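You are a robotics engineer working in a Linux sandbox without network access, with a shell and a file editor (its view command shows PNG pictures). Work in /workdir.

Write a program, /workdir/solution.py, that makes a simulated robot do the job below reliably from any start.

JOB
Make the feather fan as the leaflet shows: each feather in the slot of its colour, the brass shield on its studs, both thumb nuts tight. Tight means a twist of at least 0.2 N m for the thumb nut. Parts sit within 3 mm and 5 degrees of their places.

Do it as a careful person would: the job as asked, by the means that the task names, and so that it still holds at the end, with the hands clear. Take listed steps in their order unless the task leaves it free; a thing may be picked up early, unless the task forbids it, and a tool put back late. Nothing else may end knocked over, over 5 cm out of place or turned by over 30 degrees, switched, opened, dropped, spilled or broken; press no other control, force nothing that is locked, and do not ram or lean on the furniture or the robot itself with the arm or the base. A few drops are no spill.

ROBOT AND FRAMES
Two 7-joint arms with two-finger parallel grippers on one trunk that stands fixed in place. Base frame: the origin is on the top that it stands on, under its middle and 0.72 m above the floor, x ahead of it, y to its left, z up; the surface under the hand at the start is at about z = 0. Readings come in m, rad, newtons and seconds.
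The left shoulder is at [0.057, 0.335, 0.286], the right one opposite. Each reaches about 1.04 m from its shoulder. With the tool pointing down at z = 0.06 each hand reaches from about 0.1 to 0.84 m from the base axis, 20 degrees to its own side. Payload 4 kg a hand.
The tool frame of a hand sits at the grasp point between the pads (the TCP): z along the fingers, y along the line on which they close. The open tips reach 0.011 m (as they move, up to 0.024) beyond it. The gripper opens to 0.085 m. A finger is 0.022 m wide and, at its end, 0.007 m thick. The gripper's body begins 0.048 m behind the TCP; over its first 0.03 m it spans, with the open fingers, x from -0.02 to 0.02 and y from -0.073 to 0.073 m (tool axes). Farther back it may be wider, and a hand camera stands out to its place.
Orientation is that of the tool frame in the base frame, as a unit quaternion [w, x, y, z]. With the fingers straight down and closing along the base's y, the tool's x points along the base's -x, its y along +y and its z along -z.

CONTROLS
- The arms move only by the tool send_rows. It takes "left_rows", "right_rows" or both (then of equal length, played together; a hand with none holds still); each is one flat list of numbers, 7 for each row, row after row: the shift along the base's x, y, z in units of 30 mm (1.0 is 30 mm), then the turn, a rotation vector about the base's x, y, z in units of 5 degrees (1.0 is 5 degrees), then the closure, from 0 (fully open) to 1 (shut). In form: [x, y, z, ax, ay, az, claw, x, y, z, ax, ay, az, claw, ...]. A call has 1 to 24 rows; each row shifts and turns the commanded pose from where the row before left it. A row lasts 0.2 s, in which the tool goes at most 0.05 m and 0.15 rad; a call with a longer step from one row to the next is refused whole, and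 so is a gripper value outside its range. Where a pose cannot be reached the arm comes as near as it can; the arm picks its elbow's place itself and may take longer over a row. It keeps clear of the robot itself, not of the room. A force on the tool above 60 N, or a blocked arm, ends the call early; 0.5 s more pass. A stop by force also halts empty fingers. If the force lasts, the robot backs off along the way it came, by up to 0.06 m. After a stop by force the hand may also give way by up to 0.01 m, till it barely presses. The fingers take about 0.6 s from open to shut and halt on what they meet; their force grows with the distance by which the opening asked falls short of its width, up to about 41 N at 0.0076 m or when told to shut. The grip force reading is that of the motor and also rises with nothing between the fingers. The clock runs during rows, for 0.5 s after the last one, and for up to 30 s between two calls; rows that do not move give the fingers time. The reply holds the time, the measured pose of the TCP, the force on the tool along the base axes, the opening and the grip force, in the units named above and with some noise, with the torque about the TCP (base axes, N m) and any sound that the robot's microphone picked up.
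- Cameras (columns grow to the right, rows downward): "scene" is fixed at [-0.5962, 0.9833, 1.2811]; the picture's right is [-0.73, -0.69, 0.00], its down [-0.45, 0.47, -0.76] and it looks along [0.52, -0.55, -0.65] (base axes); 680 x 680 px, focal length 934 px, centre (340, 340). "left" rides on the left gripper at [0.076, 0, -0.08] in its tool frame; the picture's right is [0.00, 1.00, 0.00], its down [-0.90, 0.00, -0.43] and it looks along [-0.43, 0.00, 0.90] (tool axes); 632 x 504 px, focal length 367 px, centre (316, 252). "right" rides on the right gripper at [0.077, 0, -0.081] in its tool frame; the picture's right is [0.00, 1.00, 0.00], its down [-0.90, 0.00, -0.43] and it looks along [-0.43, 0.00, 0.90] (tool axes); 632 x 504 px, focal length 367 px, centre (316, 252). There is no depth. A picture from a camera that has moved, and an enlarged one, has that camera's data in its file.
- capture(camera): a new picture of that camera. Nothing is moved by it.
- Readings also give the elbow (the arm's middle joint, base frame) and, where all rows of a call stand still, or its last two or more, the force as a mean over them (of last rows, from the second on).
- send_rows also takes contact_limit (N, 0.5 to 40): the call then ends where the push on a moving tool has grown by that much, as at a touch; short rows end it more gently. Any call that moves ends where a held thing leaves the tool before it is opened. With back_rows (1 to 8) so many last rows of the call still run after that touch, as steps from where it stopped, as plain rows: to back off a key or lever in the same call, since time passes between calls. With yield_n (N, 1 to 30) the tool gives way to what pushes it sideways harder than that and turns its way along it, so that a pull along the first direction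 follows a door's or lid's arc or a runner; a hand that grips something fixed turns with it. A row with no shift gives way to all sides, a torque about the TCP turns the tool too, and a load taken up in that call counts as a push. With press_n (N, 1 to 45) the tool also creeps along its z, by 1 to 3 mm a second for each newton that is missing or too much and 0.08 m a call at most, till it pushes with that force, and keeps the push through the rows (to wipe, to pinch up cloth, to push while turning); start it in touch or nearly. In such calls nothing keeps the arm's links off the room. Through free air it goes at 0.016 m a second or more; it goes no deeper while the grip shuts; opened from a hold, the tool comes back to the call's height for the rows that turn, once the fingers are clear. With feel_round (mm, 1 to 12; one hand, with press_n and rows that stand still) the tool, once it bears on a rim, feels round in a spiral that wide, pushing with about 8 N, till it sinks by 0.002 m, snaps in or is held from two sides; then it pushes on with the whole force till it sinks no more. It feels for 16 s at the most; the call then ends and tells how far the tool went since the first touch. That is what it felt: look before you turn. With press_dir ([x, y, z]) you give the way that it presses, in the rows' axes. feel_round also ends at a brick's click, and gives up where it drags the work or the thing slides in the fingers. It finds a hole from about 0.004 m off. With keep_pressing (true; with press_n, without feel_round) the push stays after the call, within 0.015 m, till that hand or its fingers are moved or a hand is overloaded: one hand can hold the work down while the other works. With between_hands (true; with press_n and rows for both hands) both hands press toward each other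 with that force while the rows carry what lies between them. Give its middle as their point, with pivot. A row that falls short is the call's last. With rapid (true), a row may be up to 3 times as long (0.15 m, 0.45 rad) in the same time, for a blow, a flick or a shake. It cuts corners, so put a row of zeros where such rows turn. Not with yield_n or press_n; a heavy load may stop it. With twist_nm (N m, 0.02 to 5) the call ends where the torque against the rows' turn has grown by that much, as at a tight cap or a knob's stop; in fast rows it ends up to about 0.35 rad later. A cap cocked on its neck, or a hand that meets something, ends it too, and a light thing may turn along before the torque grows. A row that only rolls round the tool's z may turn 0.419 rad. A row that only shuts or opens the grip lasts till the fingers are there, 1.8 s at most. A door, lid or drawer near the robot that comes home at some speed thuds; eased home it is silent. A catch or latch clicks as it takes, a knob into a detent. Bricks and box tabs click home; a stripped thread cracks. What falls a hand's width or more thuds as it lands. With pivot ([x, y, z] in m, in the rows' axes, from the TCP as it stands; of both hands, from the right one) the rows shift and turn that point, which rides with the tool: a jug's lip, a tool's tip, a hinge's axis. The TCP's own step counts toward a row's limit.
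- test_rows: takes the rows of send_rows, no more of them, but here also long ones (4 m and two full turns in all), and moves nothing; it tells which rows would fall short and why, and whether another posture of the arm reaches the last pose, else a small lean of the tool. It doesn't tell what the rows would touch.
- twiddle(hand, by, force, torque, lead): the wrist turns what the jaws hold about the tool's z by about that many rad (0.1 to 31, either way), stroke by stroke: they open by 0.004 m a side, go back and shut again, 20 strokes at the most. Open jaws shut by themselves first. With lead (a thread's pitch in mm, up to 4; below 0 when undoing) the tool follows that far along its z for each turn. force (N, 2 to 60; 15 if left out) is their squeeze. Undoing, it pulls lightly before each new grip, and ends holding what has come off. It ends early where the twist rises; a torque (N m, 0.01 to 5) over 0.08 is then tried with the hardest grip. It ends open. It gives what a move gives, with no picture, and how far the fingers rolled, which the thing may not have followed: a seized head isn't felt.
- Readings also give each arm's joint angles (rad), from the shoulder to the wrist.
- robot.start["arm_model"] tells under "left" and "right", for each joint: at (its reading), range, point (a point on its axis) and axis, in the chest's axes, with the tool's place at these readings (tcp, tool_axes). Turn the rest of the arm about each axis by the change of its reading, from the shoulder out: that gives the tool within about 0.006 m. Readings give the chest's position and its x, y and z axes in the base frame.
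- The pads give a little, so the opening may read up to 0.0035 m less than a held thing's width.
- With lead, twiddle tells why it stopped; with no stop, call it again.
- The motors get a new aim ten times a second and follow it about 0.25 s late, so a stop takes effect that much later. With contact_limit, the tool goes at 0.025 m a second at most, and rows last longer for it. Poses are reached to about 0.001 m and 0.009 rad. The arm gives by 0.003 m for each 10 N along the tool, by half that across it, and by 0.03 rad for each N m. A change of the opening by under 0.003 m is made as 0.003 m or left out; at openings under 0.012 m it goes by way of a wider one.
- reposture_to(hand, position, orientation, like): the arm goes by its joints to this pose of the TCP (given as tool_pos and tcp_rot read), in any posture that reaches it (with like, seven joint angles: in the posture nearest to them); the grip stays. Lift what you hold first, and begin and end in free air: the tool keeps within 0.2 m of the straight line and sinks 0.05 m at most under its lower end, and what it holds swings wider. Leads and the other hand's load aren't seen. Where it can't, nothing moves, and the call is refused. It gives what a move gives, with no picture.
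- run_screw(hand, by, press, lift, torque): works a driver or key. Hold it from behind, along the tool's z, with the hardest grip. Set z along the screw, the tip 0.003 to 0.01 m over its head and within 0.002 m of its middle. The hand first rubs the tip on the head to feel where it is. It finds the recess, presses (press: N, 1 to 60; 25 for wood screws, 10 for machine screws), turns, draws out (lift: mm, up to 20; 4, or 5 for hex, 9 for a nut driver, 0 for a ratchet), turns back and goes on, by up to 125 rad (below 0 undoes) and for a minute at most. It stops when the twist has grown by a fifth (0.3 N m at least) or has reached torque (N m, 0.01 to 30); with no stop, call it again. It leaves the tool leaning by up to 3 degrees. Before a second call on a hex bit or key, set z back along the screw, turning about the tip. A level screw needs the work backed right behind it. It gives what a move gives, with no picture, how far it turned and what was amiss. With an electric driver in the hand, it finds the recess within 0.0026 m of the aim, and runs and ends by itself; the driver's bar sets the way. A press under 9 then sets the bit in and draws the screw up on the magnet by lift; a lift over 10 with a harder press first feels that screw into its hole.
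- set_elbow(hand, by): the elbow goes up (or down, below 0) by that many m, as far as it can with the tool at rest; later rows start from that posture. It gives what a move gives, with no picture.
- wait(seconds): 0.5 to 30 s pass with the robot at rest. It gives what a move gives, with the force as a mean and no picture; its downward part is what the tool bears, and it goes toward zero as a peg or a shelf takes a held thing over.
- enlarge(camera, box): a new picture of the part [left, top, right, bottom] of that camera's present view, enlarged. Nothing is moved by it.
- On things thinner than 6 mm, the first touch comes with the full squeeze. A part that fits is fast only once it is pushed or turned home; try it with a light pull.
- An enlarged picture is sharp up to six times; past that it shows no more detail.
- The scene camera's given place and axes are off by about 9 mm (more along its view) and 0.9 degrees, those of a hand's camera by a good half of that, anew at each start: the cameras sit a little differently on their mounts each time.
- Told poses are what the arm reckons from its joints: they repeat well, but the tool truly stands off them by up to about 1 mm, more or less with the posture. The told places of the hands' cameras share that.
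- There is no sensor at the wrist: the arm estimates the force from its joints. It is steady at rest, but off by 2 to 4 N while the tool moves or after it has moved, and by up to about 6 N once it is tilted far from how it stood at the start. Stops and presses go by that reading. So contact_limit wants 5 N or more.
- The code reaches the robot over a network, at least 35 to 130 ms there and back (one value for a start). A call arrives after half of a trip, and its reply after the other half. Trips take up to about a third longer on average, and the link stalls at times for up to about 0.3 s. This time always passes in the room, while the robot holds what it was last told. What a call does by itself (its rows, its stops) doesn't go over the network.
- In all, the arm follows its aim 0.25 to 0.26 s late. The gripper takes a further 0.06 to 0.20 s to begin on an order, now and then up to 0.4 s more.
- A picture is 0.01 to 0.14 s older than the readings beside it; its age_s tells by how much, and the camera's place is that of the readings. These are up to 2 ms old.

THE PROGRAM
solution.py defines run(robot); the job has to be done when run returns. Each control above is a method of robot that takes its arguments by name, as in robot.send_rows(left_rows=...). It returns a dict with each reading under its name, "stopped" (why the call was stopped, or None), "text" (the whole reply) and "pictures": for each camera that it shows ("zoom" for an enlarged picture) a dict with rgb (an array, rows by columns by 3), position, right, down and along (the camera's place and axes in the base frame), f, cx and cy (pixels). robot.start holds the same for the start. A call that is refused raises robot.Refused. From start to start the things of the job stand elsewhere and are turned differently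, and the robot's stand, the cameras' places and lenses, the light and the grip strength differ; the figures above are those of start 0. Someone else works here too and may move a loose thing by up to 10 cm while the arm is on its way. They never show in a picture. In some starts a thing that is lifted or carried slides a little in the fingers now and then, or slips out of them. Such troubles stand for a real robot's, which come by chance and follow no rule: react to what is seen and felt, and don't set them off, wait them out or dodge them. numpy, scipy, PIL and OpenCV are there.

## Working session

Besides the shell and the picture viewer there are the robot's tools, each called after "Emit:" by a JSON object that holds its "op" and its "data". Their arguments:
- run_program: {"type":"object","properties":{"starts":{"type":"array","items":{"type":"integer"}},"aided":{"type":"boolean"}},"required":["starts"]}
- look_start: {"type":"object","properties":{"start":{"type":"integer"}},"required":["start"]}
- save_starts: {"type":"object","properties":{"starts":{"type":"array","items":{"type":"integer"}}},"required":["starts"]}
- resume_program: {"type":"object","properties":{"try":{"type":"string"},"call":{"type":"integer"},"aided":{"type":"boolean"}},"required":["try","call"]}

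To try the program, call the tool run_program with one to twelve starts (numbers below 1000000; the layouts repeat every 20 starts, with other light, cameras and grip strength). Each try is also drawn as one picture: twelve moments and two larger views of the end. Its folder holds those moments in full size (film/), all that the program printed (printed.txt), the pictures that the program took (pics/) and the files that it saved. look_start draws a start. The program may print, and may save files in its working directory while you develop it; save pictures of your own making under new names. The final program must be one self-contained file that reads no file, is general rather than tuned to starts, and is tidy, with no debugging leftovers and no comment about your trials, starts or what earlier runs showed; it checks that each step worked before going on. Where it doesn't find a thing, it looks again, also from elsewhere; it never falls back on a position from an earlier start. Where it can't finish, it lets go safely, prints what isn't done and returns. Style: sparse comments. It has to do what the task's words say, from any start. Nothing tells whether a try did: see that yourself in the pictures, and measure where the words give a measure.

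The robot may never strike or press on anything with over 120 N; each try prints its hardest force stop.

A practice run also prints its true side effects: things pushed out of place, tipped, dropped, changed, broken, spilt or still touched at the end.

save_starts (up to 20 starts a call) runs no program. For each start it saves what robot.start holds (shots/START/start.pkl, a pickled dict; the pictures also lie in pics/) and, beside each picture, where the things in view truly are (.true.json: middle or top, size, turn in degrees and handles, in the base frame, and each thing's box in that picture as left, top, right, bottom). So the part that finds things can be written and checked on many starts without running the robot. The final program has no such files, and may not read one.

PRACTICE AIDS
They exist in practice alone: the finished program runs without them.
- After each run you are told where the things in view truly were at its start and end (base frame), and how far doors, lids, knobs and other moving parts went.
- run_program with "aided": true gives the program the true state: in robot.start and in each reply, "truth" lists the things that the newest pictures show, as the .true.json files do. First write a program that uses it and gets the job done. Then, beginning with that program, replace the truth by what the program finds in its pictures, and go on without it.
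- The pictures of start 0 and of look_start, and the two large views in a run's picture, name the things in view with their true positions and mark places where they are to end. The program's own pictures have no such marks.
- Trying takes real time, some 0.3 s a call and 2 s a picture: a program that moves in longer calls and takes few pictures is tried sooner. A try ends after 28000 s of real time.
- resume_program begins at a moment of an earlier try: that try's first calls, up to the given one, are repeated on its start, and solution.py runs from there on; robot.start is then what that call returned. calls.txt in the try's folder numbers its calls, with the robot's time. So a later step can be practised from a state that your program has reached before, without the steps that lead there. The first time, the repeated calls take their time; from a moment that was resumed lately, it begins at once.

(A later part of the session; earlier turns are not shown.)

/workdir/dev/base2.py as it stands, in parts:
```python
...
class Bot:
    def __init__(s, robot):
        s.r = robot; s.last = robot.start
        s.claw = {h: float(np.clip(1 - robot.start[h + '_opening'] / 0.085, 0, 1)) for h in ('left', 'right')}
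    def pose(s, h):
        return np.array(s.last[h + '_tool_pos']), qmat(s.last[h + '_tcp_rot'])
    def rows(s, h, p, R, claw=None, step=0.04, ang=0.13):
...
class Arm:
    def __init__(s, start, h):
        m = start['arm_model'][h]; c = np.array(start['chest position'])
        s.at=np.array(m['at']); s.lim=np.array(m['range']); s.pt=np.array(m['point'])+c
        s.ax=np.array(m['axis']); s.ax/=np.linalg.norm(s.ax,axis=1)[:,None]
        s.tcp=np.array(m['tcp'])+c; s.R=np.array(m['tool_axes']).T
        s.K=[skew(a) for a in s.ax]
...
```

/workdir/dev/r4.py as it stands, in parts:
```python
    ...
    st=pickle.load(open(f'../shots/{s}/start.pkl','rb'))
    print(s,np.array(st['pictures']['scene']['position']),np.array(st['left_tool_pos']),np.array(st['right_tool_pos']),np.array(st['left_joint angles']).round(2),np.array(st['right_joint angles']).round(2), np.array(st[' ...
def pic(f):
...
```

View /workdir/pics/m.png

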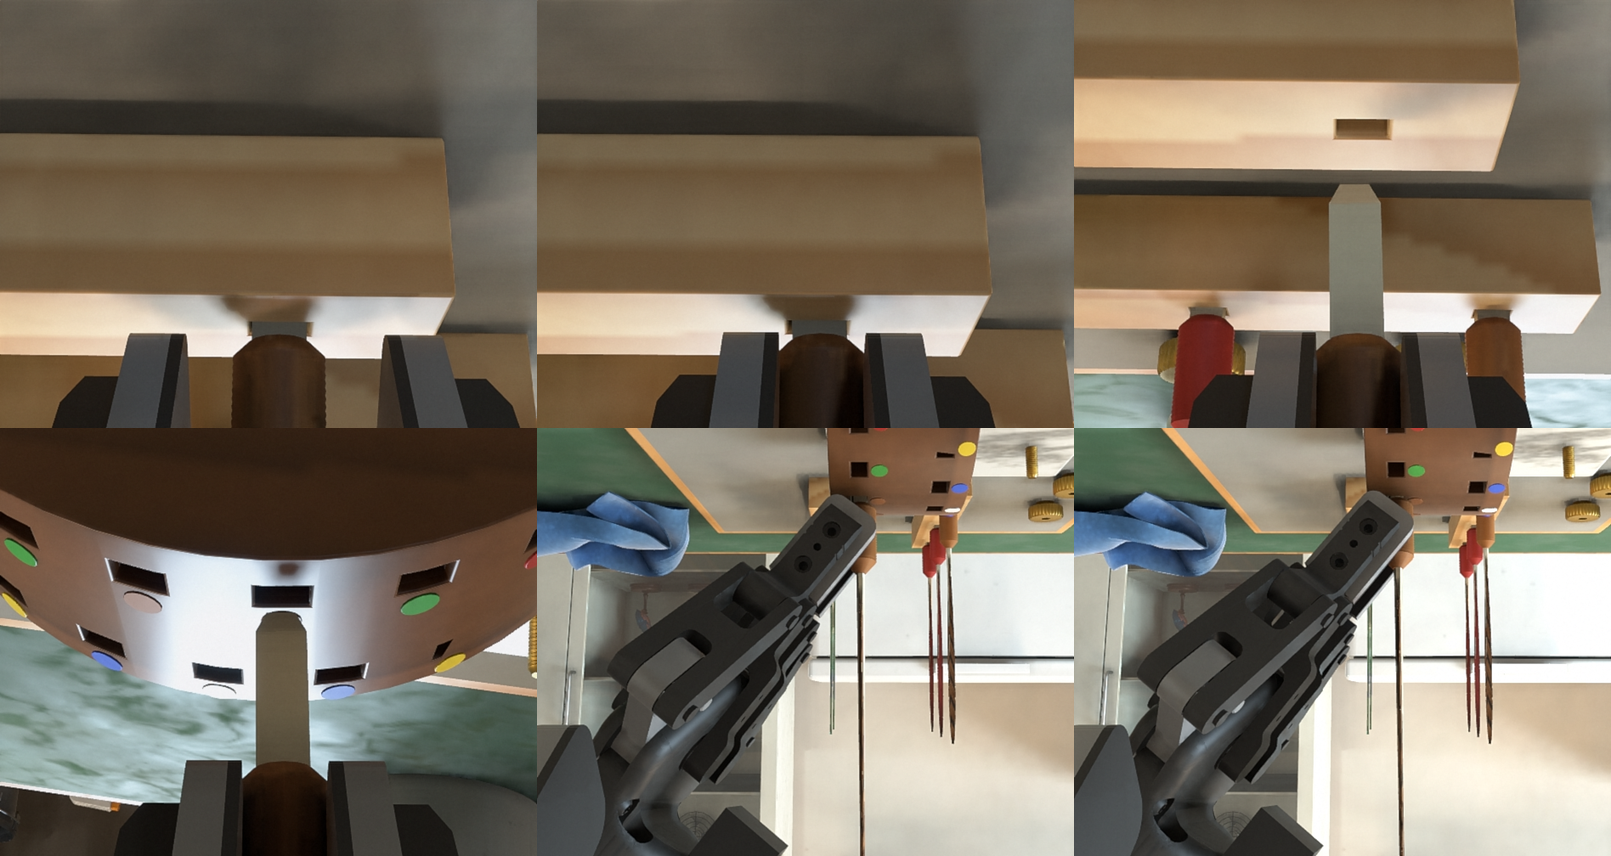

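```bash
cd /workdir/dev; cat > k1.py <<'E'
import cv2
import numpy as np
from scipy.optimize import least_squares
from scipy.sparse.csgraph import shortest_path
from scipy.spatial.transform import Rotation as Rot

HANDS = ('left', 'right')
OTHER = {'left': 'right', 'right': 'left'}
SIDE = {'left': 1, 'right': -1}
X, Y, Z = np.eye(3)
inv = np.linalg.inv
norm = np.linalg.norm


class Failed(Exception):
    pass


# ---- geometry

def unit(v):
    return v / norm(v, axis=-1, keepdims=True)


def frame(R=np.eye(3), p=(0, 0, 0)):
    T = np.eye(4)
    T[:3, :3], T[:3, 3] = R, p
    return T


def shift(x=0., y=0., z=0.):
    return frame(p=(x, y, z))


def turn(axis, deg):
    return frame(Rot.from_rotvec(np.radians(deg) * axis).as_matrix())


def nudge(v):
    return frame(Rot.from_rotvec(v[3:6]).as_matrix(), v[:3])


def apply(T, points):
    return np.asarray(points) @ T[:3, :3].T + T[:3, 3]


def pointing(heading, tilt):
    """Tool leaning by tilt from the vertical, its fingers toward heading, its camera underneath."""
    return turn(Z, heading) @ turn(Y, 180 - tilt)


def balls(points, radius):
    points = np.reshape(points, (-1, 3))
    return np.c_[points, np.broadcast_to(radius, len(points))]


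def rod(a, b, radius, n):
    return balls(np.linspace(a, b, n), radius)


def slab(xs, ys, top, radius):
    axes = [np.linspace(a + radius, b - radius, int((b - a) / radius / 1.4) + 1) for a, b in (xs, ys)]
    return balls(np.stack(np.meshgrid(*axes, top - radius), -1), radius)


def placed(T, shape):
    return np.c_[apply(T, shape[:, :3]), shape[:, 3]]


def ball_gap(centres, radii, shape):
    flat = centres.reshape(-1, 3)
    square = (flat ** 2).sum(1)[:, None] + (shape[:, :3] ** 2).sum(1) - 2 * flat @ shape[:, :3].T
    gap = (np.sqrt(np.maximum(square, 0)) - shape[:, 3]).min(1)
    return (gap.reshape(centres.shape[:2]) - radii).min(1)


# ---- the robot's body

MAST = np.vstack([rod((0, 0, .03), (0, 0, .09), .055, 2), rod((-.07, 0, .1), (.09, 0, .1), .035, 6),
                  rod((0, 0, .09), (-.144, 0, .715), .028, 20), rod((-.144, 0, .715), (-.14, 0, .87), .035, 5),
                  rod((-.14, 0, .87), (0, 0, .83), .07, 4)])
LINK_RADII = np.repeat([.05, .052, .048, .045], [6, 12, 10, 4])
HAND_BALLS = np.array([[0, 0, -.02, .07], [.02, 0, -.08, .09], [.02, 0, -.14, .09]])
CAMERA = frame(np.c_[Y, unit(np.array([-.9, 0, -.43])), unit(np.array([-.43, 0, .9]))], (.076, 0, -.08))


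def fingertip(opening):
    return np.sqrt(.0575 ** 2 - (opening / 2 - .0055) ** 2) - .033


def hand_gap(T, opening, shape):
    """Least distance between the hand, at each of the poses T, and a set of balls."""
    h, tip = opening / 2, fingertip(opening)
    finger = [(.011, h, h + .0065, tip - .006, tip),
              (.011, h, h + .013, tip - .0375, tip - .006),
              (.0135, h, h + .022, tip - .046, tip - .0375),
              (.0195, max(0, h - .012), h + .032, tip - .064, tip - .046),
              (.0195, 0, max(.052, h + .031), tip - .078, tip - .064),
              (.0195, 0, max(.063, h + .028), -.095, tip - .078)]
    boxes = [(-x, x, *sorted((s * a, s * b)), c, d) for x, a, b, c, d in finger for s in (-1, 1)]
    boxes += [(-.0375, .0375, -.0425, .0425, -.15, -.075), (-.055, -.03, -.02, .02, -.125, -.083),
              (.03, .1, -.047, .047, -.125, -.078), (-.045, .085, -.05, .05, -.185, -.125)]
    boxes = np.reshape(boxes, (-1, 3, 2))
    middle, half = boxes.mean(2), np.diff(boxes)[..., 0] / 2
    T = np.reshape(T, (-1, 4, 4))
    local = (shape[:, :3] - T[:, None, :3, 3]) @ T[:, :3, :3]
    i, j = np.nonzero((np.abs(local - [.02, 0, -.08]) - shape[:, 3:] < [.11, .105, .135]).all(2))
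    d = np.abs(local[i, j, None] - middle) - half
    d = norm(np.maximum(d, 0), axis=2) + np.minimum(d.max(2), 0)
    gap = (T[:, 2, :3] @ middle.T - np.abs(T[:, 2, :3]) @ half.T).min(1) + T[:, 2, 3] - BOARD
    np.minimum.at(gap, i, d.min(1) - shape[j, 3])
    return np.minimum(gap, .03)


class Arm:
    """Kinematics of one arm, for many postures at once."""

    def __init__(self, start, hand):
        model, chest = start['arm_model'][hand], np.array(start['chest position'])
        self.at, self.axis = np.array(model['at']), unit(np.array(model['axis']))
        self.low, self.high = np.array(model['range']).T
        self.point = np.array(model['point']) + chest
        self.tool = frame(Rot.from_matrix(np.array(model['tool_axes']).T).as_matrix(), model['tcp'] + chest)
        self.cross = np.array([np.cross(np.eye(3), a) for a in self.axis])
        self.seeds = np.random.default_rng(0).uniform(self.low, self.high, (96, 7)) * [1, .5, 1, 1, 1, .8, 1]

    def forward(self, q):
        d = (np.atleast_2d(q) - self.at)[..., None, None]
        turns = np.eye(3) + np.sin(d) * self.cross + (1 - np.cos(d)) * (self.cross @ self.cross)
        T = np.tile(np.eye(4), (len(d), 1, 1))
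        points, axes = np.empty((2, len(d), 7, 3))
        R, t = T[:, :3, :3], T[:, :3, 3]
        for i in range(7):
            points[:, i], axes[:, i] = R @ self.point[i] + t, R @ self.axis[i]
            R = R @ turns[:, i]
            t = points[:, i] - R @ self.point[i]
        T[:, :3, :3], T[:, :3, 3] = R, t
        T = T @ self.tool
        return T, points, np.concatenate([np.cross(axes, T[:, None, :3, 3] - points), .3 * axes], 2)

    def inverse(self, goal, q, steps=20):
        q = np.array(np.atleast_2d(q), float)
        for _ in range(steps):
            T, _, J = self.forward(q)
            spin = Rot.from_matrix(goal[:3, :3] @ T[:, :3, :3].transpose(0, 2, 1)).as_rotvec()
            error = np.c_[goal[:3, 3] - T[:, :3, 3], .3 * spin]
            good = norm(error, axis=1) < 1e-4
            if good.all():
                break
            dq = (J @ np.linalg.solve(J.transpose(0, 2, 1) @ J + 1e-4 * np.eye(6), error[..., None]))[..., 0]
            q += dq * np.minimum(1, .6 / (np.abs(dq).max(1, keepdims=True) + 1e-9))
        return q, good

    def ease(self, q):
        """1 where every joint is far enough from its stops for the arm to follow rows calmly."""
        slack = np.minimum(q - self.low, self.high - q)
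        return (slack / [.4, .4, .4, .12, .4, .3, .4]).min(-1)

    def links(self, q):
        T, points, _ = self.forward(q)
        shoulder, elbow, wrist = points[:, 1], points[:, 3], points[:, 5]
        flange = T[:, :3, 3] - .19 * T[:, :3, 2]
        spans = [(shoulder * [1, 1, 0], shoulder, 6), (shoulder, elbow, 12), (elbow, wrist, 10), (wrist, flange, 4)]
        return T, np.concatenate([np.linspace(a, b, n + 1, axis=1)[:, 1:] for a, b, n in spans], 1)


class Rig:
    """Both arms, with what they hold and what stands around them."""

    def __init__(self, robot):
        self.robot, self.state = robot, robot.start
        self.arms = {h: Arm(robot.start, h) for h in HANDS}
        self.claw = {h: float(np.clip(1 - self.opening(h) / .085, 0, 1)) for h in HANDS}
        self.load = dict.fromkeys(HANDS)
        self.random = np.random.default_rng(0)

    def joints(self, hand):
        return np.array(self.state[hand + '_joint angles'])

    def pose(self, hand):
        w, x, y, z = self.state[hand + '_tcp_rot']
        return frame(Rot.from_quat([x, y, z, w]).as_matrix(), self.state[hand + '_tool_pos'])

    def opening(self, hand):
        return self.state[hand + '_opening']

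    def body(self, hand, q):
        T, links = self.arms[hand].links(q)
        return np.vstack([balls(links[0], LINK_RADII), [[*links[0, 5], .065]], placed(T[0], HAND_BALLS)])

    def link_gap(self, links, world):
        links, radii = links[:, 8:], LINK_RADII[8:]
        room = np.minimum(links - [-.35, -.9, 0], [.9, .9, 1.4] - links).min(2) - radii
        return np.minimum(ball_gap(links, radii, world), room.min(1)) - .01

    def postures(self, hand, path, world):
        """Postures at the first pose of a path, and for each a mark: 1 if it follows the path with ease."""
        arm = self.arms[hand]
        spans = [norm(apply(T, [0, 0, -.31]) - arm.point[1]) for T in path]
        if min(spans) < .245 or max(spans) > .73:
            return np.zeros((0, 7)), np.zeros(0)
        q, good = arm.inverse(path[0], np.vstack([arm.seeds, self.joints(hand)]))
        q = (q + np.pi) % (2 * np.pi) - np.pi
        q = first = q[good & (arm.ease(q) > .1)]
        mark = np.ones(len(q))
        for T in path if len(q) else ():
            q, good = arm.inverse(T, q, 8)
            agility = np.linalg.svd(arm.forward(q)[2], compute_uv=False)[:, -1]
            gap = self.link_gap(arm.links(q)[1], world)
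            mark = np.min([mark, good, arm.ease(q), agility / .06, gap / .015], 0)
        return first, mark

    def route(self, hand, goal, world):
        """Postures that lead to the goal on straight lines of the joints."""
        arm, start, load = self.arms[hand], self.joints(hand), self.load[hand]
        world = np.vstack([world, self.body(OTHER[hand], self.joints(OTHER[hand]))])
        column = self.body(hand, start)[:12]

        def gaps(q):
            T, links = arm.links(q)
            near = np.vstack([world, column[:6]])
            gap = np.minimum(hand_gap(T, self.opening(hand), near), self.link_gap(links, world))
            if load is not None:
                held = load[:, :3] @ T[:, :3, :3].transpose(0, 2, 1) + T[:, None, :3, 3]
                gap = np.min([gap, ball_gap(held, load[:, 3], near), (held[..., 2] - load[:, 3]).min(1) - BOARD], 0)
            return gap, T[:, :3, 3]

        end_gaps, ends = gaps([start, goal])

        def free(q):
            gap, p = gaps(q)
            need = (end_gaps - .003 + .1 * norm(p[:, None] - ends, axis=2)).min(1)
            return gap > np.minimum(need, .022), p

        def passable(a, b):
            n = int(np.abs(b - a) @ [.7, .7, .5, .5, .35, .35, .1] / .02) + 3
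            for count in (7, n):
                ok, p = free(np.linspace(a, b, count))
                line = np.linspace(p[0], p[-1], count)
                if not ok.all() or norm(p - line, axis=1).max() > .15 or p[:, 2].min() < line[:, 2].min() - .04:
                    return False
            return True

        if passable(start, goal):
            return [goal]
        raised = [arm.inverse(shift(z=z) @ arm.forward(q)[0][0], q)[0][0] for q in (start, goal) for z in (.06, .12, .2)]
        for spread in (.25, .5, .9):
            a, b = np.array(raised)[self.random.integers(0, 3, (2, 120)) + [[0], [3]]]
            via = np.vstack([raised, a + self.random.random((120, 1)) * (b - a) + self.random.normal(0, spread, a.shape)])
            via = via[arm.ease(via) > .1]
            nodes = np.vstack([start, goal, via[free(via)[0]]])
            cost = np.abs(nodes[:, None] - nodes).max(2) + .3 * norm(nodes[:, None] - nodes, axis=2) + .3
            tested = set()
            for _ in range(150):
                before = shortest_path(cost, indices=0, return_predecessors=True)[1]
                if before[1] < 0:
                    break
                way = [1]
                while way[0]:
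                    way.insert(0, before[way[0]])
                for edge in zip(way, way[1:]):
                    if edge not in tested and not passable(*nodes[list(edge)]):
                        cost[edge] = cost[edge[::-1]] = 0
                        break
                    tested.add(edge)
                else:
                    return nodes[way[1:]]
        return None

    def travel(self, hand, path, world):
        """Brings the tool to the first pose of a path, in a posture that suits all of it."""
        arm = self.arms[hand]
        q, mark = self.postures(hand, path, np.vstack([world, self.body(OTHER[hand], self.joints(OTHER[hand]))]))
        q, mark = q[mark > 0], mark[mark > 0]
        if len(q):
            elbow = arm.forward(q)[1][:, 3, 2]
            merit = 3 * mark + 2 * elbow - .25 * np.abs(q - self.joints(hand)).max(1) - .1 * np.abs(q[:, [0, 2]]).sum(1)
            q = q[np.argsort(-merit)[:4]]
        for goal in q:
            route = self.route(hand, goal, world)
            if route is not None and all(self.reposture(hand, via) for via in route):
                return
        raise Failed(f'the {hand} arm finds no way to {np.round(path[0][:3, 3], 2)}')

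    def reposture(self, hand, q):
        T = self.arms[hand].forward(q)[0][0]
        x, y, z, w = Rot.from_matrix(T[:3, :3]).as_quat().tolist()
        try:
            self.state = self.robot.reposture_to(hand=hand, position=T[:3, 3].tolist(), orientation=[w, x, y, z],
                                                 like=q.tolist())
        except self.robot.Refused:
            return False
        return norm(self.pose(hand)[:3, 3] - T[:3, 3]) < .01

    def send(self, hand, rows, **options):
        for i in range(0, len(rows), 24):
            flat = [float(v) for row in rows[i:i + 24] for v in (*row, self.claw[hand])]
            self.state = self.robot.send_rows(**{hand + '_rows': flat}, **options)
            if self.state['stopped']:
                return False
        return True

    def glide(self, hand, *poses, step=.015, **options):
        """Straight lines through the poses; False if the move was stopped."""
        rows, here = [], self.pose(hand)
        for T in poses:
            move, spin = T[:3, 3] - here[:3, 3], Rot.from_matrix(T[:3, :3] @ here[:3, :3].T).as_rotvec()
            n = int(max(norm(move) / step, norm(spin) / .12)) + 1
            rows += [np.r_[move / .03, spin / np.radians(5)] / n] * n
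            here = T
        return self.send(hand, rows, **options)

    def grip(self, hand, opening):
        self.claw[hand] = float(np.clip(1 - opening / .085, 0, 1))
        self.send(hand, [np.zeros(6)])
        return self.opening(hand)
E
cat > w1.py <<'E'


# ---- the parts, in metres; a feather's frame lies where its tang enters a slot, z along the quill

BOARD, RACK, MARBLE = .009, .0315, .031
ARCH_AXIS, ARCH_RADIUS, TANG = .007, .074, .0205
ROWS = ((.0492, {-40: 'red', -24: 'green', -8: 'brown', 8: 'brown', 24: 'green', 40: 'red'}),
        (.0192, {-32: 'yellow', -16: 'blue', 0: 'white', 16: 'blue', 32: 'yellow'}))
LENGTH = dict(red=.1545, green=.1545, brown=.1545, yellow=.1095, blue=.1095, white=.1095)
STUDS, STUD_TOP = np.array([[-.038, -.069, MARBLE], [-.038, .069, MARBLE]]), .047


def on_arch(x, angle, radius=ARCH_RADIUS):
    return shift(x, 0, ARCH_AXIS) @ turn(X, -angle) @ shift(z=radius)


def feather_shape(colour):
    length = LENGTH[colour]
    parts = [rod((0, 0, .008), (0, 0, .023), .006, 4)]
    for z in np.arange(.03, length, .006):
        half = min(.017, .006 + .031 * (z - .028) / (length - .028), .008 + .6 * (length - z)) - .0015
        parts.append(rod((0, -half, z), (0, half, z), .0015, 5))
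    return np.vstack(parts)


FEATHER = {colour: feather_shape(colour) for colour in LENGTH}
RACK_SHAPE = slab((-.012, .012), (-.032, .032), 0, .006)
FOOT_SHAPE = np.vstack([slab((-.065, .065), (-.12, .12), MARBLE, .008)]
                       + [placed(on_arch(0, a), rod((.014, 0, -.006), (.054, 0, -.006), .006, 6)) for a in range(-70, 71, 7)]
                       + [rod(s, s + .013 * Z, .003, 4) for s in STUDS])
SHIELD_SHAPE = np.vstack([slab((-.02, .032), (-.082, .082), .003, .0045), rod((0, 0, .005), (0, 0, .012), .009, 2)]
                         + [placed(turn(X, a), rod((.0305, 0, .02), (.0305, 0, .045), .003, 5)) for a in range(-90, 91, 12)])
NUT_SHAPE = balls([[.0065 * np.cos(a), .0065 * np.sin(a), -.0065] for a in np.arange(6) * np.pi / 3], .0065)


def feather_grasp(heading, tilt):
    """The tool in a feather's frame: the pads hold the collar and pass under the vane."""
    return shift(z=.025) @ pointing(heading, tilt) @ shift(.011, 0, -.014)


GRASPS = [(side + swing, tilt) for swings, tilts in (((0,), (30, 25, 35, 22)), ((-15, 15), (30, 25)),
                                                     ((-30, 30), (33, 38)), ((-90, 90), (35, 30, 42)))
          for tilt in tilts for swing in swings for side in (0, 180) if abs(side + swing) < 260 and (side, swing) != (180, -90)]


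def feather_path(seat, grasp):
    """Tool poses: standing off, over the slot, in the slot, and drawn back from the collar."""
    return [seat @ shift(z=.035) @ grasp @ shift(z=-.055), seat @ shift(z=TANG + .005) @ grasp, seat @ grasp,
            seat @ grasp @ shift(z=-.028)]


class Socket:
    """A slot of the arch (with its colour and angle) or a hole in a rack."""

    def __init__(self, pose, colour=None, angle=0, holds=None):
        self.pose, self.colour, self.angle, self.holds = pose, colour, angle, holds

    def feather_pose(self):
        sag = 3.4 * np.sign(self.angle)
        return self.pose @ shift(z=-.01) @ turn(X, -sag) @ shift(z=.01)
E
cat > j0.py <<'E'


class Plan:
    def world(self, without=None):
        shapes = [MAST, self.backdrop]
        shapes += [placed(T, shape) for T, shape in [(self.foot, FOOT_SHAPE), (self.shield, SHIELD_SHAPE)]
                   + [(nut, NUT_SHAPE) for nut in self.nuts] + [(s.pose, RACK_SHAPE) for s in self.holes]
                   if T is not None and T is not without]
        shapes += [placed(s.feather_pose(), FEATHER[s.holds]) for s in self.holes + sum(self.rows, [])
                   if s.holds and s is not without]
        return np.vstack(shapes)

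    def fit(self, hand, socket, colour, heading, tilt, source):
        """A mark for working at a socket with this grasp: 1 or more if there is room to spare."""
        key = hand, id(socket), colour, heading, tilt, source is socket
        if key not in self.marks:
            grasp, world = feather_grasp(heading, tilt), self.world(source)
            off, over, home, back = path = feather_path(socket.pose, grasp)
            vane = FEATHER[colour][FEATHER[colour][:, 2] > .04]
            opening = .02 if source is socket else .0155
            gap = min(hand_gap([home, back, off], opening, world).min(),
                      hand_gap([over, (over + home) / 2], .012, world).min(),
                      hand_gap(grasp, .012, vane)[0] + .001 if heading % 180 != 90 else 1)
            mark = (gap + .002) / .004
            if mark > 0:
                world = np.vstack([world, self.rig.body(OTHER[hand], self.parked[OTHER[hand]])])
                mark = min(mark, self.rig.postures(hand, path, world)[1].max(initial=0))
            self.marks[key] = mark
        return self.marks[key]

    def carry(self, source, target, need):
        for heading, tilt in GRASPS:
            for hand in HANDS:
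                if all(self.fit(hand, s, source.holds, heading, tilt, source) >= need for s in (source, target)):
                    return source, target, hand, feather_grasp(heading, tilt), heading, tilt, need
        return None

    def next_move(self, row):
        """Outer slots come first, since feathers lean outward. A feather may rest in a rack to change hands."""
        self.marks = {}
        empty = sorted((s for s in row if not s.holds), key=lambda s: -abs(s.angle))
        outer = [s for s in empty if not any(abs(o.angle) > abs(s.angle) and o.angle * s.angle >= 0 for o in empty)]
        for need in (.9, .65, .4, .15):
            for slots in (outer, empty[:-1]):
                pairs = [(hole, slot) for slot in slots for hole in self.holes if hole.holds == slot.colour]
                for hole, slot in pairs:
                    if move := self.carry(hole, slot, need):
                        return move
                for hole, slot in pairs:
                    for rest in self.holes:
                        if not rest.holds and (move := self.carry(hole, rest, need)):
                            rest.holds, hole.holds = hole.holds, None
                            onward = self.carry(rest, slot, need)
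                            hole.holds, rest.holds = rest.holds, None
                            if onward:
                                return move
        raise Failed('no way to bring the next feather to its slot')
E
cat > t1.py <<'E'
import os; os.environ['OMP_NUM_THREADS']='1';os.environ['OPENBLAS_NUM_THREADS']='1'
exec(open('k1.py').read()+open('w1.py').read()+open('j0.py').read())
import pickle,time
np.set_printoptions(precision=3,suppress=True,linewidth=200)
class Fake:
    start=pickle.load(open('../shots/2/start.pkl','rb'))
P=Plan(); P.rig=rig=Rig(Fake)
P.foot=shift(.31,.085); P.shield=shift(.209,-.29,.02); P.nuts=[shift(.215,y,.022) for y in (.27,.34)]
P.holes=[Socket(shift(x,y,RACK),holds=c) for x,y,c in [(.3,.265,'brown'),(.3,.327,'red'),(.3,.389,'red'),(.38,.295,'brown'),(.38,.357,'green'),(.38,.419,'green'),(.3,-.235,'blue'),(.3,-.297,'yellow'),(.3,-.359,'blue'),(.38,-.265,'yellow'),(.38,-.327,'white')]]
P.rows=[[Socket(P.foot@on_arch(x,a),c,a) for a,c in r.items()] for x,r in ROWS]
P.backdrop=np.vstack([rod((.53+.17*t,-.6,.265*t),(.53+.17*t,.6,.265*t),.025,36) for t in np.linspace(0,1,10)])
P.parked={}
for h in HANDS:
    T=shift(.16,.66*SIDE[h],.36)@pointing(0,0)
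    q,m=rig.postures(h,[T],P.world()); el=rig.arms[h].forward(q)[1][:,3,2]
    P.parked[h]=q[np.argmax(m*3+2*el-.1*np.abs(q[:,[0,2]]).sum(1))]; print(P.parked[h])
print(GRASPS,len(P.world()))
if __name__=='__main__':
  for row in P.rows:
    while not all(s.holds for s in row):
        t=time.time(); s,d,h,G,psi,th,need=P.next_move(row)
        print(s.holds,s.pose[:2,3],'->',d.angle if d.colour else d.pose[:2,3],h,psi,th,need,[round(P.fit(h,k,s.holds,psi,th,s),2) for k in (s,d)],'%.1fs'%(time.time()-t))
        d.holds,s.holds=s.holds,None
E
time python t1.py
```

```text
[-0.646  0.075  0.698  1.626 -0.048  1.459 -1.794]
[-1.004  0.072  0.303  1.615 -0.022  1.457 -1.833]
[(0, 30), (180, 30), (0, 25), (180, 25), (0, 35), (180, 35), (0, 22), (180, 22), (-15, 30), (165, 30), (15, 30), (195, 30), (-15, 25), (165, 25), (15, 25), (195, 25), (-30, 33), (150, 33), (30, 33), (210, 33), (-30, 38), (150, 38), (30, 38), (210, 38), (-90, 35), (90, 35), (-90, 30), (90, 30), (-90, 42), (90, 42)] 2420
red [0.3   0.389] -> -40 left -90 35 0.9 [np.float64(1.0), np.float64(1.0)] 0.6s
green [0.38  0.419] -> -24 left -90 35 0.9 [np.float64(1.0), np.float64(1.0)] 1.1sTraceback (most recent call last):
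  File "/workdir/dev/t1.py", line 21, in <module>
    t=time.time(); s,d,h,G,psi,th,need=P.next_move(row)
                                       ~~~~~~~~~~~^^^^^
  File "<string>", line 433, in next_move
Failed: no way to bring the next feather to its slot

real	0m6.537s
user	0m5.566s
sys	0m0.867s
```

```bash
cd /workdir/dev; cat > t2.py <<'E'
from t1 import *
def show(name,s,col,src):
    P.marks={}
    print(name)
    for h in HANDS:
        print('  ',h,' '.join('%d/%d:%.1f'%(a,b,m) for a,b in GRASPS if (m:=P.fit(h,s,col,a,b,src))>0))
H=P.holes; B=P.rows[0]
for i in (3,4,5,0,2): show(str(H[i].pose[:2,3]),H[i],H[i].holds,H[i])
for i in (0,1,2,3,4,5): show(B[i].angle,B[i],'red',None)
for i in (3,4,5): H[i].holds=None
print('back rack empty')
for i in (0,1,2): show(str(H[i].pose[:2,3]),H[i],H[i].holds,H[i])
B[1].holds=B[4].holds='green'
print('greens in')
for i in (0,2,3,5): show(B[i].angle,B[i],'red',None)
B[0].holds=B[5].holds=B[2].holds='green'
show(B[3].angle,B[3],'red',None)
E
time python t2.py
```

```text
[-0.646  0.075  0.698  1.626 -0.048  1.459 -1.794]
[-1.004  0.072  0.303  1.615 -0.022  1.457 -1.833]
[(0, 30), (180, 30), (0, 25), (180, 25), (0, 35), (180, 35), (0, 22), (180, 22), (-15, 30), (165, 30), (15, 30), (195, 30), (-15, 25), (165, 25), (15, 25), (195, 25), (-30, 33), (150, 33), (30, 33), (210, 33), (-30, 38), (150, 38), (30, 38), (210, 38), (-90, 35), (90, 35), (-90, 30), (90, 30), (-90, 42), (90, 42)] 2420
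[0.38  0.295]
   left 180/25:0.0 90/35:1.0 90/30:1.0 90/42:1.0
   right 90/35:1.0 90/30:1.0 90/42:1.0
[0.38  0.357]
   left 180/25:0.0
   right 
[0.38  0.419]
   left 180/25:0.0 -90/35:1.0 -90/30:1.0 -90/42:1.0
   right 
[0.3   0.265]
   left 90/35:0.1 90/30:1.0
   right 90/35:0.1 90/30:1.0
[0.3   0.389]
   left -90/35:1.0 -90/30:1.0 -90/42:1.0
   right 
-40
   left 0/25:0.0 -90/35:1.0 -90/30:1.0 -90/42:1.0
   right 180/25:0.0 -90/35:1.0 -90/30:1.0 -90/42:1.0
-24
   left 0/25:0.0 180/25:0.0 -90/35:1.0 -90/30:1.0 -90/42:1.0
   right 0/25:0.0 180/25:0.0 -90/35:1.0 90/35:1.0 -90/30:1.0 90/30:1.0 -90/42:1.0 90/42:1.0
-8
   left 0/25:0.0 180/25:0.0 -90/35:1.0 90/35:1.0 -90/30:1.0 90/30:1.0 -90/42:1.0 90/42:0.7
   right 0/25:0.0 180/25:0.0 -90/35:0.8 90/35:1.0 -90/30:1.0 90/30:1.0 -90/42:0.2 90/42:1.0
8
   left 0/25:0.0 180/25:0.0 90/35:1.0 90/30:1.0 90/42:1.0
   right 0/25:0.0 180/25:0.0 90/35:1.0 90/30:1.0 90/42:1.0
24
   left 180/25:0.0 90/35:1.0 90/30:1.0 90/42:1.0
   right 0/25:0.0 90/35:1.0 90/30:1.0 90/42:1.0
40
   left 180/25:0.0 90/35:1.0 90/30:1.0 90/42:1.0
   right 90/35:1.0 90/30:1.0 90/42:1.0
back rack empty
[0.3   0.265]
   left 180/25:0.0 90/35:0.1 90/30:1.0
   right 90/35:0.1 90/30:1.0
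[0.3   0.327]
   left 180/25:0.0
   right 
[0.3   0.389]
   left 180/25:0.0 -90/35:1.0 -90/30:1.0 -90/42:1.0
   right 
greens in
-40
   left 0/25:0.0
   right 180/25:0.0
-8
   left 0/25:0.0 180/25:0.0
   right 0/25:0.0 180/25:0.0
8
   left 0/25:0.0 180/25:0.0
   right 0/25:0.0 180/25:0.0
40
   left 180/25:0.0
   right 
8
   left 0/25:0.0 180/25:0.0
   right 0/25:0.0 180/25:0.0
real	0m13.654s
user	0m11.915s
sys	0m1.736s
```

```bash
cd /workdir/dev; python - <<'E'
s=open('j0.py').read()
s=s.replace("vane = FEATHER[colour][FEATHER[colour][:, 2] > .04]","vane = placed(socket.pose, FEATHER[colour][FEATHER[colour][:, 2] > .04])")
s=s.replace("hand_gap(grasp, .012, vane)[0]","hand_gap(home, .012, vane)[0]")
open('j0.py','w').write(s)
E
time python t2.py | tail -n +4; python t1.py | tail -n +4
```

```text
[0.38  0.295]
   left 180/30:1.0 180/25:0.7 180/35:1.0 165/30:1.0 195/30:1.0 150/33:1.0 150/38:1.0 210/38:0.1 90/35:1.0 90/30:1.0 90/42:1.0
   right 90/35:1.0 90/30:1.0 90/42:1.0
[0.38  0.357]
   left 180/30:1.0 180/25:0.7 180/35:1.0 165/30:1.0 195/30:1.0 150/38:0.1 210/38:0.1
   right 
[0.38  0.419]
   left 180/30:1.0 180/25:0.7 180/35:1.0 165/30:1.0 195/30:1.0 210/33:1.0 150/38:0.1 210/38:1.0 -90/35:1.0 -90/30:1.0 -90/42:1.0
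   right 
[0.3   0.265]
   left 90/35:0.1 90/30:1.0
   right 15/30:1.0 30/33:1.0 30/38:1.0 90/35:0.1 90/30:1.0
[0.3   0.389]
   left -90/35:1.0 -90/30:1.0 -90/42:1.0
   right 
-40
   left 0/30:1.0 0/25:0.7 0/35:1.0 -15/30:1.0 15/30:1.0 -30/33:1.0 30/33:0.3 210/33:0.5 -30/38:1.0 210/38:0.5 -90/35:1.0 -90/30:1.0 -90/42:1.0
   right 180/30:1.0 180/25:0.7 180/35:1.0 165/30:1.0 195/30:1.0 -30/33:1.0 150/33:1.0 210/33:1.0 -30/38:1.0 150/38:1.0 210/38:1.0 -90/35:1.0 -90/30:1.0 -90/42:1.0
-24
   left 0/30:1.0 180/30:0.3 0/25:0.7 180/25:0.6 0/35:1.0 -15/30:1.0 15/30:1.0 195/30:0.9 -30/33:1.0 30/33:1.0 210/33:1.0 -30/38:1.0 30/38:1.0 210/38:1.0 -90/35:1.0 -90/30:1.0 -90/42:1.0
   right 0/30:1.0 180/30:1.0 0/25:0.7 180/25:0.7 0/35:1.0 180/35:1.0 -15/30:1.0 165/30:1.0 15/30:0.2 195/30:1.0 -30/33:1.0 150/33:1.0 210/33:1.0 -30/38:1.0 150/38:1.0 210/38:1.0 -90/35:1.0 90/35:1.0 -90/30:1.0 90/30:1.0 -90/42:1.0 90/42:1.0
-8
   left 0/30:1.0 180/30:1.0 0/25:0.7 180/25:0.7 0/35:1.0 180/35:0.9 -15/30:1.0 165/30:0.9 15/30:1.0 195/30:1.0 -30/33:0.8 150/33:0.5 30/33:1.0 210/33:1.0 30/38:1.0 210/38:1.0 -90/35:1.0 90/35:1.0 -90/30:1.0 90/30:1.0 -90/42:1.0 90/42:0.7
   right 0/30:1.0 180/30:1.0 0/25:0.7 180/25:0.7 0/35:1.0 180/35:1.0 -15/30:1.0 165/30:1.0 15/30:1.0 195/30:1.0 -30/33:1.0 150/33:1.0 30/33:1.0 210/33:0.5 -30/38:1.0 150/38:1.0 30/38:1.0 -90/35:0.8 90/35:1.0 -90/30:1.0 90/30:1.0 -90/42:0.2 90/42:1.0
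8
   left 0/30:0.4 180/30:1.0 0/25:0.7 180/25:0.7 180/35:1.0 165/30:1.0 15/30:1.0 195/30:1.0 150/33:1.0 30/33:1.0 210/33:1.0 150/38:1.0 30/38:1.0 210/38:1.0 90/35:1.0 90/30:1.0 90/42:1.0
   right 0/30:1.0 180/30:0.2 0/25:0.7 180/25:0.6 0/35:1.0 -15/30:1.0 165/30:1.0 15/30:1.0 -30/33:1.0 150/33:1.0 30/33:1.0 -30/38:0.4 150/38:1.0 30/38:1.0 90/35:1.0 90/30:1.0 90/42:1.0
24
   left 180/30:1.0 180/25:0.7 180/35:1.0 165/30:1.0 195/30:1.0 150/33:1.0 30/33:0.3 210/33:1.0 150/38:1.0 30/38:0.3 210/38:1.0 90/35:1.0 90/30:1.0 90/42:1.0
   right 0/30:0.6 0/25:0.7 15/30:1.0 150/33:0.3 30/33:1.0 150/38:0.4 30/38:1.0 90/35:1.0 90/30:1.0 90/42:1.0
40
   left 180/30:1.0 180/25:0.7 180/35:1.0 165/30:1.0 195/30:1.0 150/33:1.0 150/38:1.0 90/35:1.0 90/30:1.0 90/42:1.0
   right 30/33:0.6 30/38:0.3 90/35:1.0 90/30:1.0 90/42:1.0
back rack empty
[0.3   0.265]
   left 180/30:1.0 180/25:0.7 180/35:1.0 165/30:1.0 195/30:1.0 150/33:1.0 150/38:1.0 210/38:0.1 90/35:0.1 90/30:1.0
   right 165/30:1.0 15/30:1.0 150/33:1.0 30/33:1.0 150/38:1.0 30/38:1.0 90/35:0.1 90/30:1.0
[0.3   0.327]
   left 180/30:1.0 180/25:0.7 180/35:1.0 165/30:1.0 195/30:1.0 150/38:0.1 210/38:0.1
   right 150/38:0.1 30/38:0.1
[0.3   0.389]
   left 180/30:1.0 180/25:0.7 180/35:1.0 165/30:1.0 195/30:1.0 210/33:1.0 150/38:0.1 210/38:1.0 -90/35:1.0 -90/30:1.0 -90/42:1.0
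   right 
greens in
-40
   left 0/30:0.0 0/25:0.0 0/35:0.0 15/30:0.4 30/33:0.3
   right 180/30:0.0 180/25:0.0 180/35:0.0 165/30:0.4 150/33:1.0 150/38:1.0
-8
   left 0/30:1.0 180/30:1.0 0/25:0.7 180/25:0.7 0/35:0.9 180/35:0.9 -15/30:1.0 165/30:0.2 15/30:0.2 195/30:1.0 -30/33:0.8 210/33:1.0 210/38:1.0
   right 0/30:1.0 180/30:1.0 0/25:0.7 180/25:0.7 0/35:0.9 180/35:0.9 -15/30:1.0 165/30:0.2 15/30:0.2 195/30:1.0 -30/33:1.0 210/33:0.5 -30/38:1.0
8
   left 0/30:0.4 180/30:1.0 0/25:0.7 180/25:0.7 180/35:0.9 165/30:1.0 15/30:1.0 195/30:0.2 150/33:1.0 30/33:1.0 150/38:1.0 30/38:1.0
   right 0/30:1.0 180/30:0.2 0/25:0.7 180/25:0.6 0/35:0.9 -15/30:0.2 165/30:1.0 15/30:1.0 150/33:1.0 30/33:1.0 150/38:1.0 30/38:1.0
40
   left 180/30:0.0 180/25:0.0 180/35:0.0 195/30:0.4 210/33:1.0 210/38:1.0
   right 
8
   left 0/30:0.4 180/30:1.0 0/25:0.7 180/25:0.7 180/35:0.9 165/30:0.2 15/30:0.2 195/30:0.2
   right 0/30:1.0 180/30:0.2 0/25:0.7 180/25:0.6 0/35:0.9 -15/30:0.2 165/30:0.2 15/30:0.2
red [0.3   0.389] -> -40 left -90 35 0.9 [np.float64(1.0), np.float64(1.0)] 1.7s
green [0.38  0.419] -> -24 left 210 33 0.9 [np.float64(1.0), np.float64(1.0)] 2.9s
brown [0.38  0.295] -> -8 left 180 30 0.9 [np.float64(1.0), np.float64(0.98)] 3.0s
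red [0.3   0.327] -> [0.38  0.419] left -90 35 0.9 [np.float64(1.0), np.float64(1.0)] 2.6s
red [0.38  0.419] -> 40 left 180 30 0.9 [np.float64(1.0), np.float64(1.0)] 0.2s
green [0.38  0.357] -> 24 left 180 30 0.9 [np.float64(1.0), np.float64(0.98)] 0.4s
brown [0.3   0.265] -> [0.3   0.327] left -90 35 0.9 [np.float64(1.0), np.float64(1.0)] 2.5s
brown [0.3   0.327] -> 8 left 180 30 0.9 [np.float64(1.0), np.float64(0.98)] 0.3s
yellow [ 0.38  -0.265] -> [0.38  0.295] left -90 30 0.9 [np.float64(1.0), np.float64(1.0)] 10.2s
yellow [0.38  0.295] -> -32 right -15 25 0.9 [np.float64(1.0), np.float64(0.94)] 1.4s
blue [ 0.3   -0.235] -> -16 left 0 25 0.9 [np.float64(1.0), np.float64(0.99)] 1.6s
yellow [ 0.3   -0.297] -> [0.3   0.265] left -90 35 0.9 [np.float64(1.0), np.float64(1.0)] 3.6s
yellow [0.3   0.265] -> 32 right 30 33 0.9 [np.float64(1.0), np.float64(1.0)] 1.5s
blue [ 0.3   -0.359] -> [0.3   0.265] left -90 35 0.9 [np.float64(1.0), np.float64(1.0)] 3.5s
blue [0.3   0.265] -> 16 right 15 30 0.9 [np.float64(1.0), np.float64(1.0)] 0.9s
white [ 0.38  -0.327] -> 0 left 0 25 0.9 [np.float64(1.0), np.float64(0.99)] 0.6s
real	0m37.755s
user	0m32.304s
sys	0m5.441s
```

```bash
cd /workdir/dev; cat > j0.py <<'E'


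# ---- the order of the moves

class Planner:
    """Finds which feather goes where next, with which hand and grasp. The feathers keep the way they face;
    one that no hand can carry straight to its slot rests in an empty rack hole and is taken anew."""

    def __init__(self, rig, fixed, parked):
        self.rig, self.fixed, self.parked = rig, fixed, parked
        self.gap, self.reach = cache(self.gap), cache(self.reach)

    def gap(self, socket, grasp, opening, other, colour):
        off, over, home, back = feather_path(socket.pose, feather_grasp(*grasp))
        if other is None:
            world = self.fixed
        elif other is socket:
            vane = placed(socket.pose, FEATHER[colour][FEATHER[colour][:, 2] > .04])
            return 1 if grasp[0] % 180 == 90 else hand_gap(home, .012, vane)[0] + .001
        elif norm(other.pose[:3, 3] - socket.pose[:3, 3]) > .25:
            return 1
        else:
            world = placed(other.feather_pose(), FEATHER[colour])
        return min(hand_gap([home, back, off], opening, world).min(),
                   hand_gap([over, (over + home) / 2], .012, world).min())

    def reach(self, socket, grasp, hand):
        world = np.vstack([self.fixed[self.fixed[:, 3] > .02], self.rig.body(OTHER[hand], self.parked[OTHER[hand]])])
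        return self.rig.postures(hand, feather_path(socket.pose, feather_grasp(*grasp)), world)[1].max(initial=0)

    def best_grasp(self, source, target, filled):
        others = [(None, None)] + [(s, c) for s, c in filled.items() if s is not source]
        best = np.inf, None
        for rank, grasp in enumerate(GRASPS):
            if rank * .01 > best[0]:
                break
            gap = self.gap(source, grasp, 0, source, filled[source])
            for socket, opening in ((source, GRASP_OPENING), (target, RELEASE_OPENING)):
                for other, colour in others:
                    if gap > -.002:
                        gap = min(gap, self.gap(socket, grasp, opening, other, colour))
            for hand in HANDS:
                mark = min(1, (gap + .002) / .004)
                for socket in (source, target):
                    if mark > 0:
                        mark = min(mark, self.reach(socket, grasp, hand))
                if mark > 0:
                    best = min(best, (rank * .01 + 8 * (1 - mark) ** 2, (hand, grasp)))
        return best

    def plan(self, holes, row, slots):
        start = {s: s.holds for s in holes + slots if s.holds}
        heap, seen, count = [(0, 0, 0, start, [], None)], set(), 0
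        while heap and count < 20000:
            _, _, cost, filled, moves, step = heappop(heap)
            if step:
                extra, way = self.best_grasp(*step, filled)
                if way:
                    filled = {step[1] if s is step[0] else s: colour for s, colour in filled.items()}
                    left = sum(s not in filled for s in row)
                    count += 1
                    heappush(heap, (cost + extra + 1.15 * left, -count, cost + extra, filled, moves + [step + way], None))
                continue
            if frozenset(filled.items()) in seen:
                continue
            seen.add(frozenset(filled.items()))
            empty = [s for s in row if s not in filled]
            if not empty:
                return moves
            for source in holes:
                targets = [s for s in empty if s.colour == filled.get(source)]
                for target in targets + [s for s in holes if targets and s not in filled]:
                    count += 1
                    left = len(empty) - (target in empty)
                    heappush(heap, (cost + 1 + 1.15 * left, -count, cost + 1, filled, moves, (source, target)))
        raise Failed('no way to bring the remaining feathers to their slots')
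E
sed -i '1i from functools import cache\nfrom heapq import heappop, heappush\n' k1.py
python - <<'E'
s=open('w1.py').read()
s=s.replace("GRASPS = [","GRASP_OPENING, RELEASE_OPENING = .02, .0155\nGRASPS = [")
open('w1.py','w').write(s)
s=open('t1.py').read()
i=s.index('P=Plan()'); s=s.replace('P=Plan()','class Plan: pass\nP=Plan()')
s=s[:s.index('P.parked={}')]+'''
parked={}
fixed=np.vstack([MAST,P.backdrop]+[placed(T,s) for T,s in [(P.foot,FOOT_SHAPE),(P.shield,SHIELD_SHAPE)]+[(n,NUT_SHAPE) for n in P.nuts]+[(s.pose,RACK_SHAPE) for s in P.holes]])
for h in HANDS:
    T=shift(.34,.52*SIDE[h],.34)@pointing(-90*SIDE[h],25)
    q,m=rig.postures(h,[T],fixed); el=rig.arms[h].forward(q)[1][:,3,2]
    parked[h]=q[np.argmax(m*3+2*el-.1*np.abs(q[:,[0,2]]).sum(1))]; print(parked[h])
pl=Planner(rig,fixed,parked)
if __name__=='__main__':
  for row in P.rows:
    t=time.time(); moves=pl.plan(P.holes,row,sum(P.rows,[])); print('%.1fs'%(time.time()-t),pl.gap.cache_info(),pl.reach.cache_info())
    for s,d,h,g in moves:
        print(s.holds,s.pose[:2,3],'->',d.angle if d.colour else d.pose[:2,3],h,g,pl.best_grasp(s,d,{k:k.holds for k in P.holes+sum(P.rows,[]) if k.holds})[0])
        d.holds,s.holds=s.holds,None
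'''
open('t1.py','w').write(s)
E
time python t1.py
```

```text
[-0.793  0.285  0.086  1.507 -0.299  1.691 -0.676]
[-0.792  0.286  0.087  1.507 -0.299  1.691 -0.676]
3.0s CacheInfo(hits=11486, misses=2422, maxsize=None, currsize=2422) CacheInfo(hits=650, misses=159, maxsize=None, currsize=159)
brown [0.38  0.295] -> -8 left (180, 30) 0.01
green [0.38  0.357] -> 24 left (180, 30) 0.01
brown [0.3   0.265] -> 8 left (180, 30) 0.01308524883176425
green [0.38  0.419] -> -24 right (90, 35) 0.25
red [0.3   0.327] -> -40 right (150, 33) 0.17918650074481435
red [0.3   0.389] -> 40 left (210, 33) 0.19Traceback (most recent call last):
  File "/workdir/dev/t1.py", line 23, in <module>
    t=time.time(); moves=pl.plan(P.holes,row,sum(P.rows,[])); print('%.1fs'%(time.time()-t),pl.gap.cache_info(),pl.reach.cache_info())
                         ~~~~~~~^^^^^^^^^^^^^^^^^^^^^^^^^^^^
  File "<string>", line 456, in plan
Failed: no way to bring the remaining feathers to their slots

real	0m16.301s
user	0m15.999s
sys	0m0.196s
```

```bash
cd /workdir/dev; python - <<'E'
s=open('j0.py').read()
s=s[:s.index('    def plan(')]+'''    def plan(self, holes, row, slots):
        order = count()
        heap, seen = [(0, 0, 0, {s: s.holds for s in holes + slots if s.holds}, [], ())], set()
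        while heap:
            guess, _, cost, filled, moves, legs = heappop(heap)
            if len(legs) > 1:
                source, target = legs[:2]
                extra, way = self.best_grasp(source, target, filled)
                if way:
                    filled = {target if s is source else s: colour for s, colour in filled.items()}
                    heappush(heap, (guess + extra, -next(order), cost + extra, filled, moves + [legs[:2] + way], legs[1:]))
            elif frozenset(filled.items()) not in seen:
                seen.add(frozenset(filled.items()))
                empty = [s for s in row if s not in filled]
                if not empty:
                    return moves
                for source, slot in product(holes, empty):
                    if filled.get(source) == slot.colour:
                        for legs in [(source, slot)] + [(source, rest, slot) for rest in holes if rest not in filled]:
                            paid = cost + len(legs) - 1
                            heappush(heap, (paid + 1.1 * len(empty), -next(order), paid, filled, moves, legs))
        raise Failed('no way to bring the remaining feathers to their slots')
'''
open('j0.py','w').write(s)
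E
sed -i '2a from itertools import count, product' k1.py; time python t1.py
```

```text
[-0.793  0.285  0.086  1.507 -0.299  1.691 -0.676]
[-0.792  0.286  0.087  1.507 -0.299  1.691 -0.676]
3.1s CacheInfo(hits=45984, misses=3057, maxsize=None, currsize=3057) CacheInfo(hits=2595, misses=181, maxsize=None, currsize=181)
brown [0.38  0.295] -> -8 left (180, 30) 0.01
green [0.38  0.357] -> 24 left (180, 30) 0.01
brown [0.3   0.265] -> 8 left (180, 30) 0.01308524883176425
green [0.38  0.419] -> -24 right (90, 35) 0.25
red [0.3   0.327] -> -40 right (150, 33) 0.17918650074481435
red [0.3   0.389] -> 40 left (210, 33) 0.19
8.3s CacheInfo(hits=532897, misses=14169, maxsize=None, currsize=14169) CacheInfo(hits=29344, misses=615, maxsize=None, currsize=615)
yellow [ 0.38  -0.265] -> [0.38  0.357] left (-90, 35) 0.24
yellow [0.38  0.357] -> 32 right (30, 33) 0.18
blue [ 0.3   -0.235] -> [0.38  0.357] left (180, 22) 0.0784238079155966
blue [0.38  0.357] -> 16 right (15, 25) 0.14
yellow [ 0.3   -0.297] -> -32 left (-30, 33) 0.16
blue [ 0.3   -0.359] -> [ 0.38  -0.265] left (-90, 35) 0.24
blue [ 0.38  -0.265] -> -16 left (0, 30) 0.0030852488317635865
white [ 0.38  -0.327] -> 0 left (0, 25) 0.020829184089549767
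real	0m11.780s
user	0m11.708s
sys	0m0.068s
```

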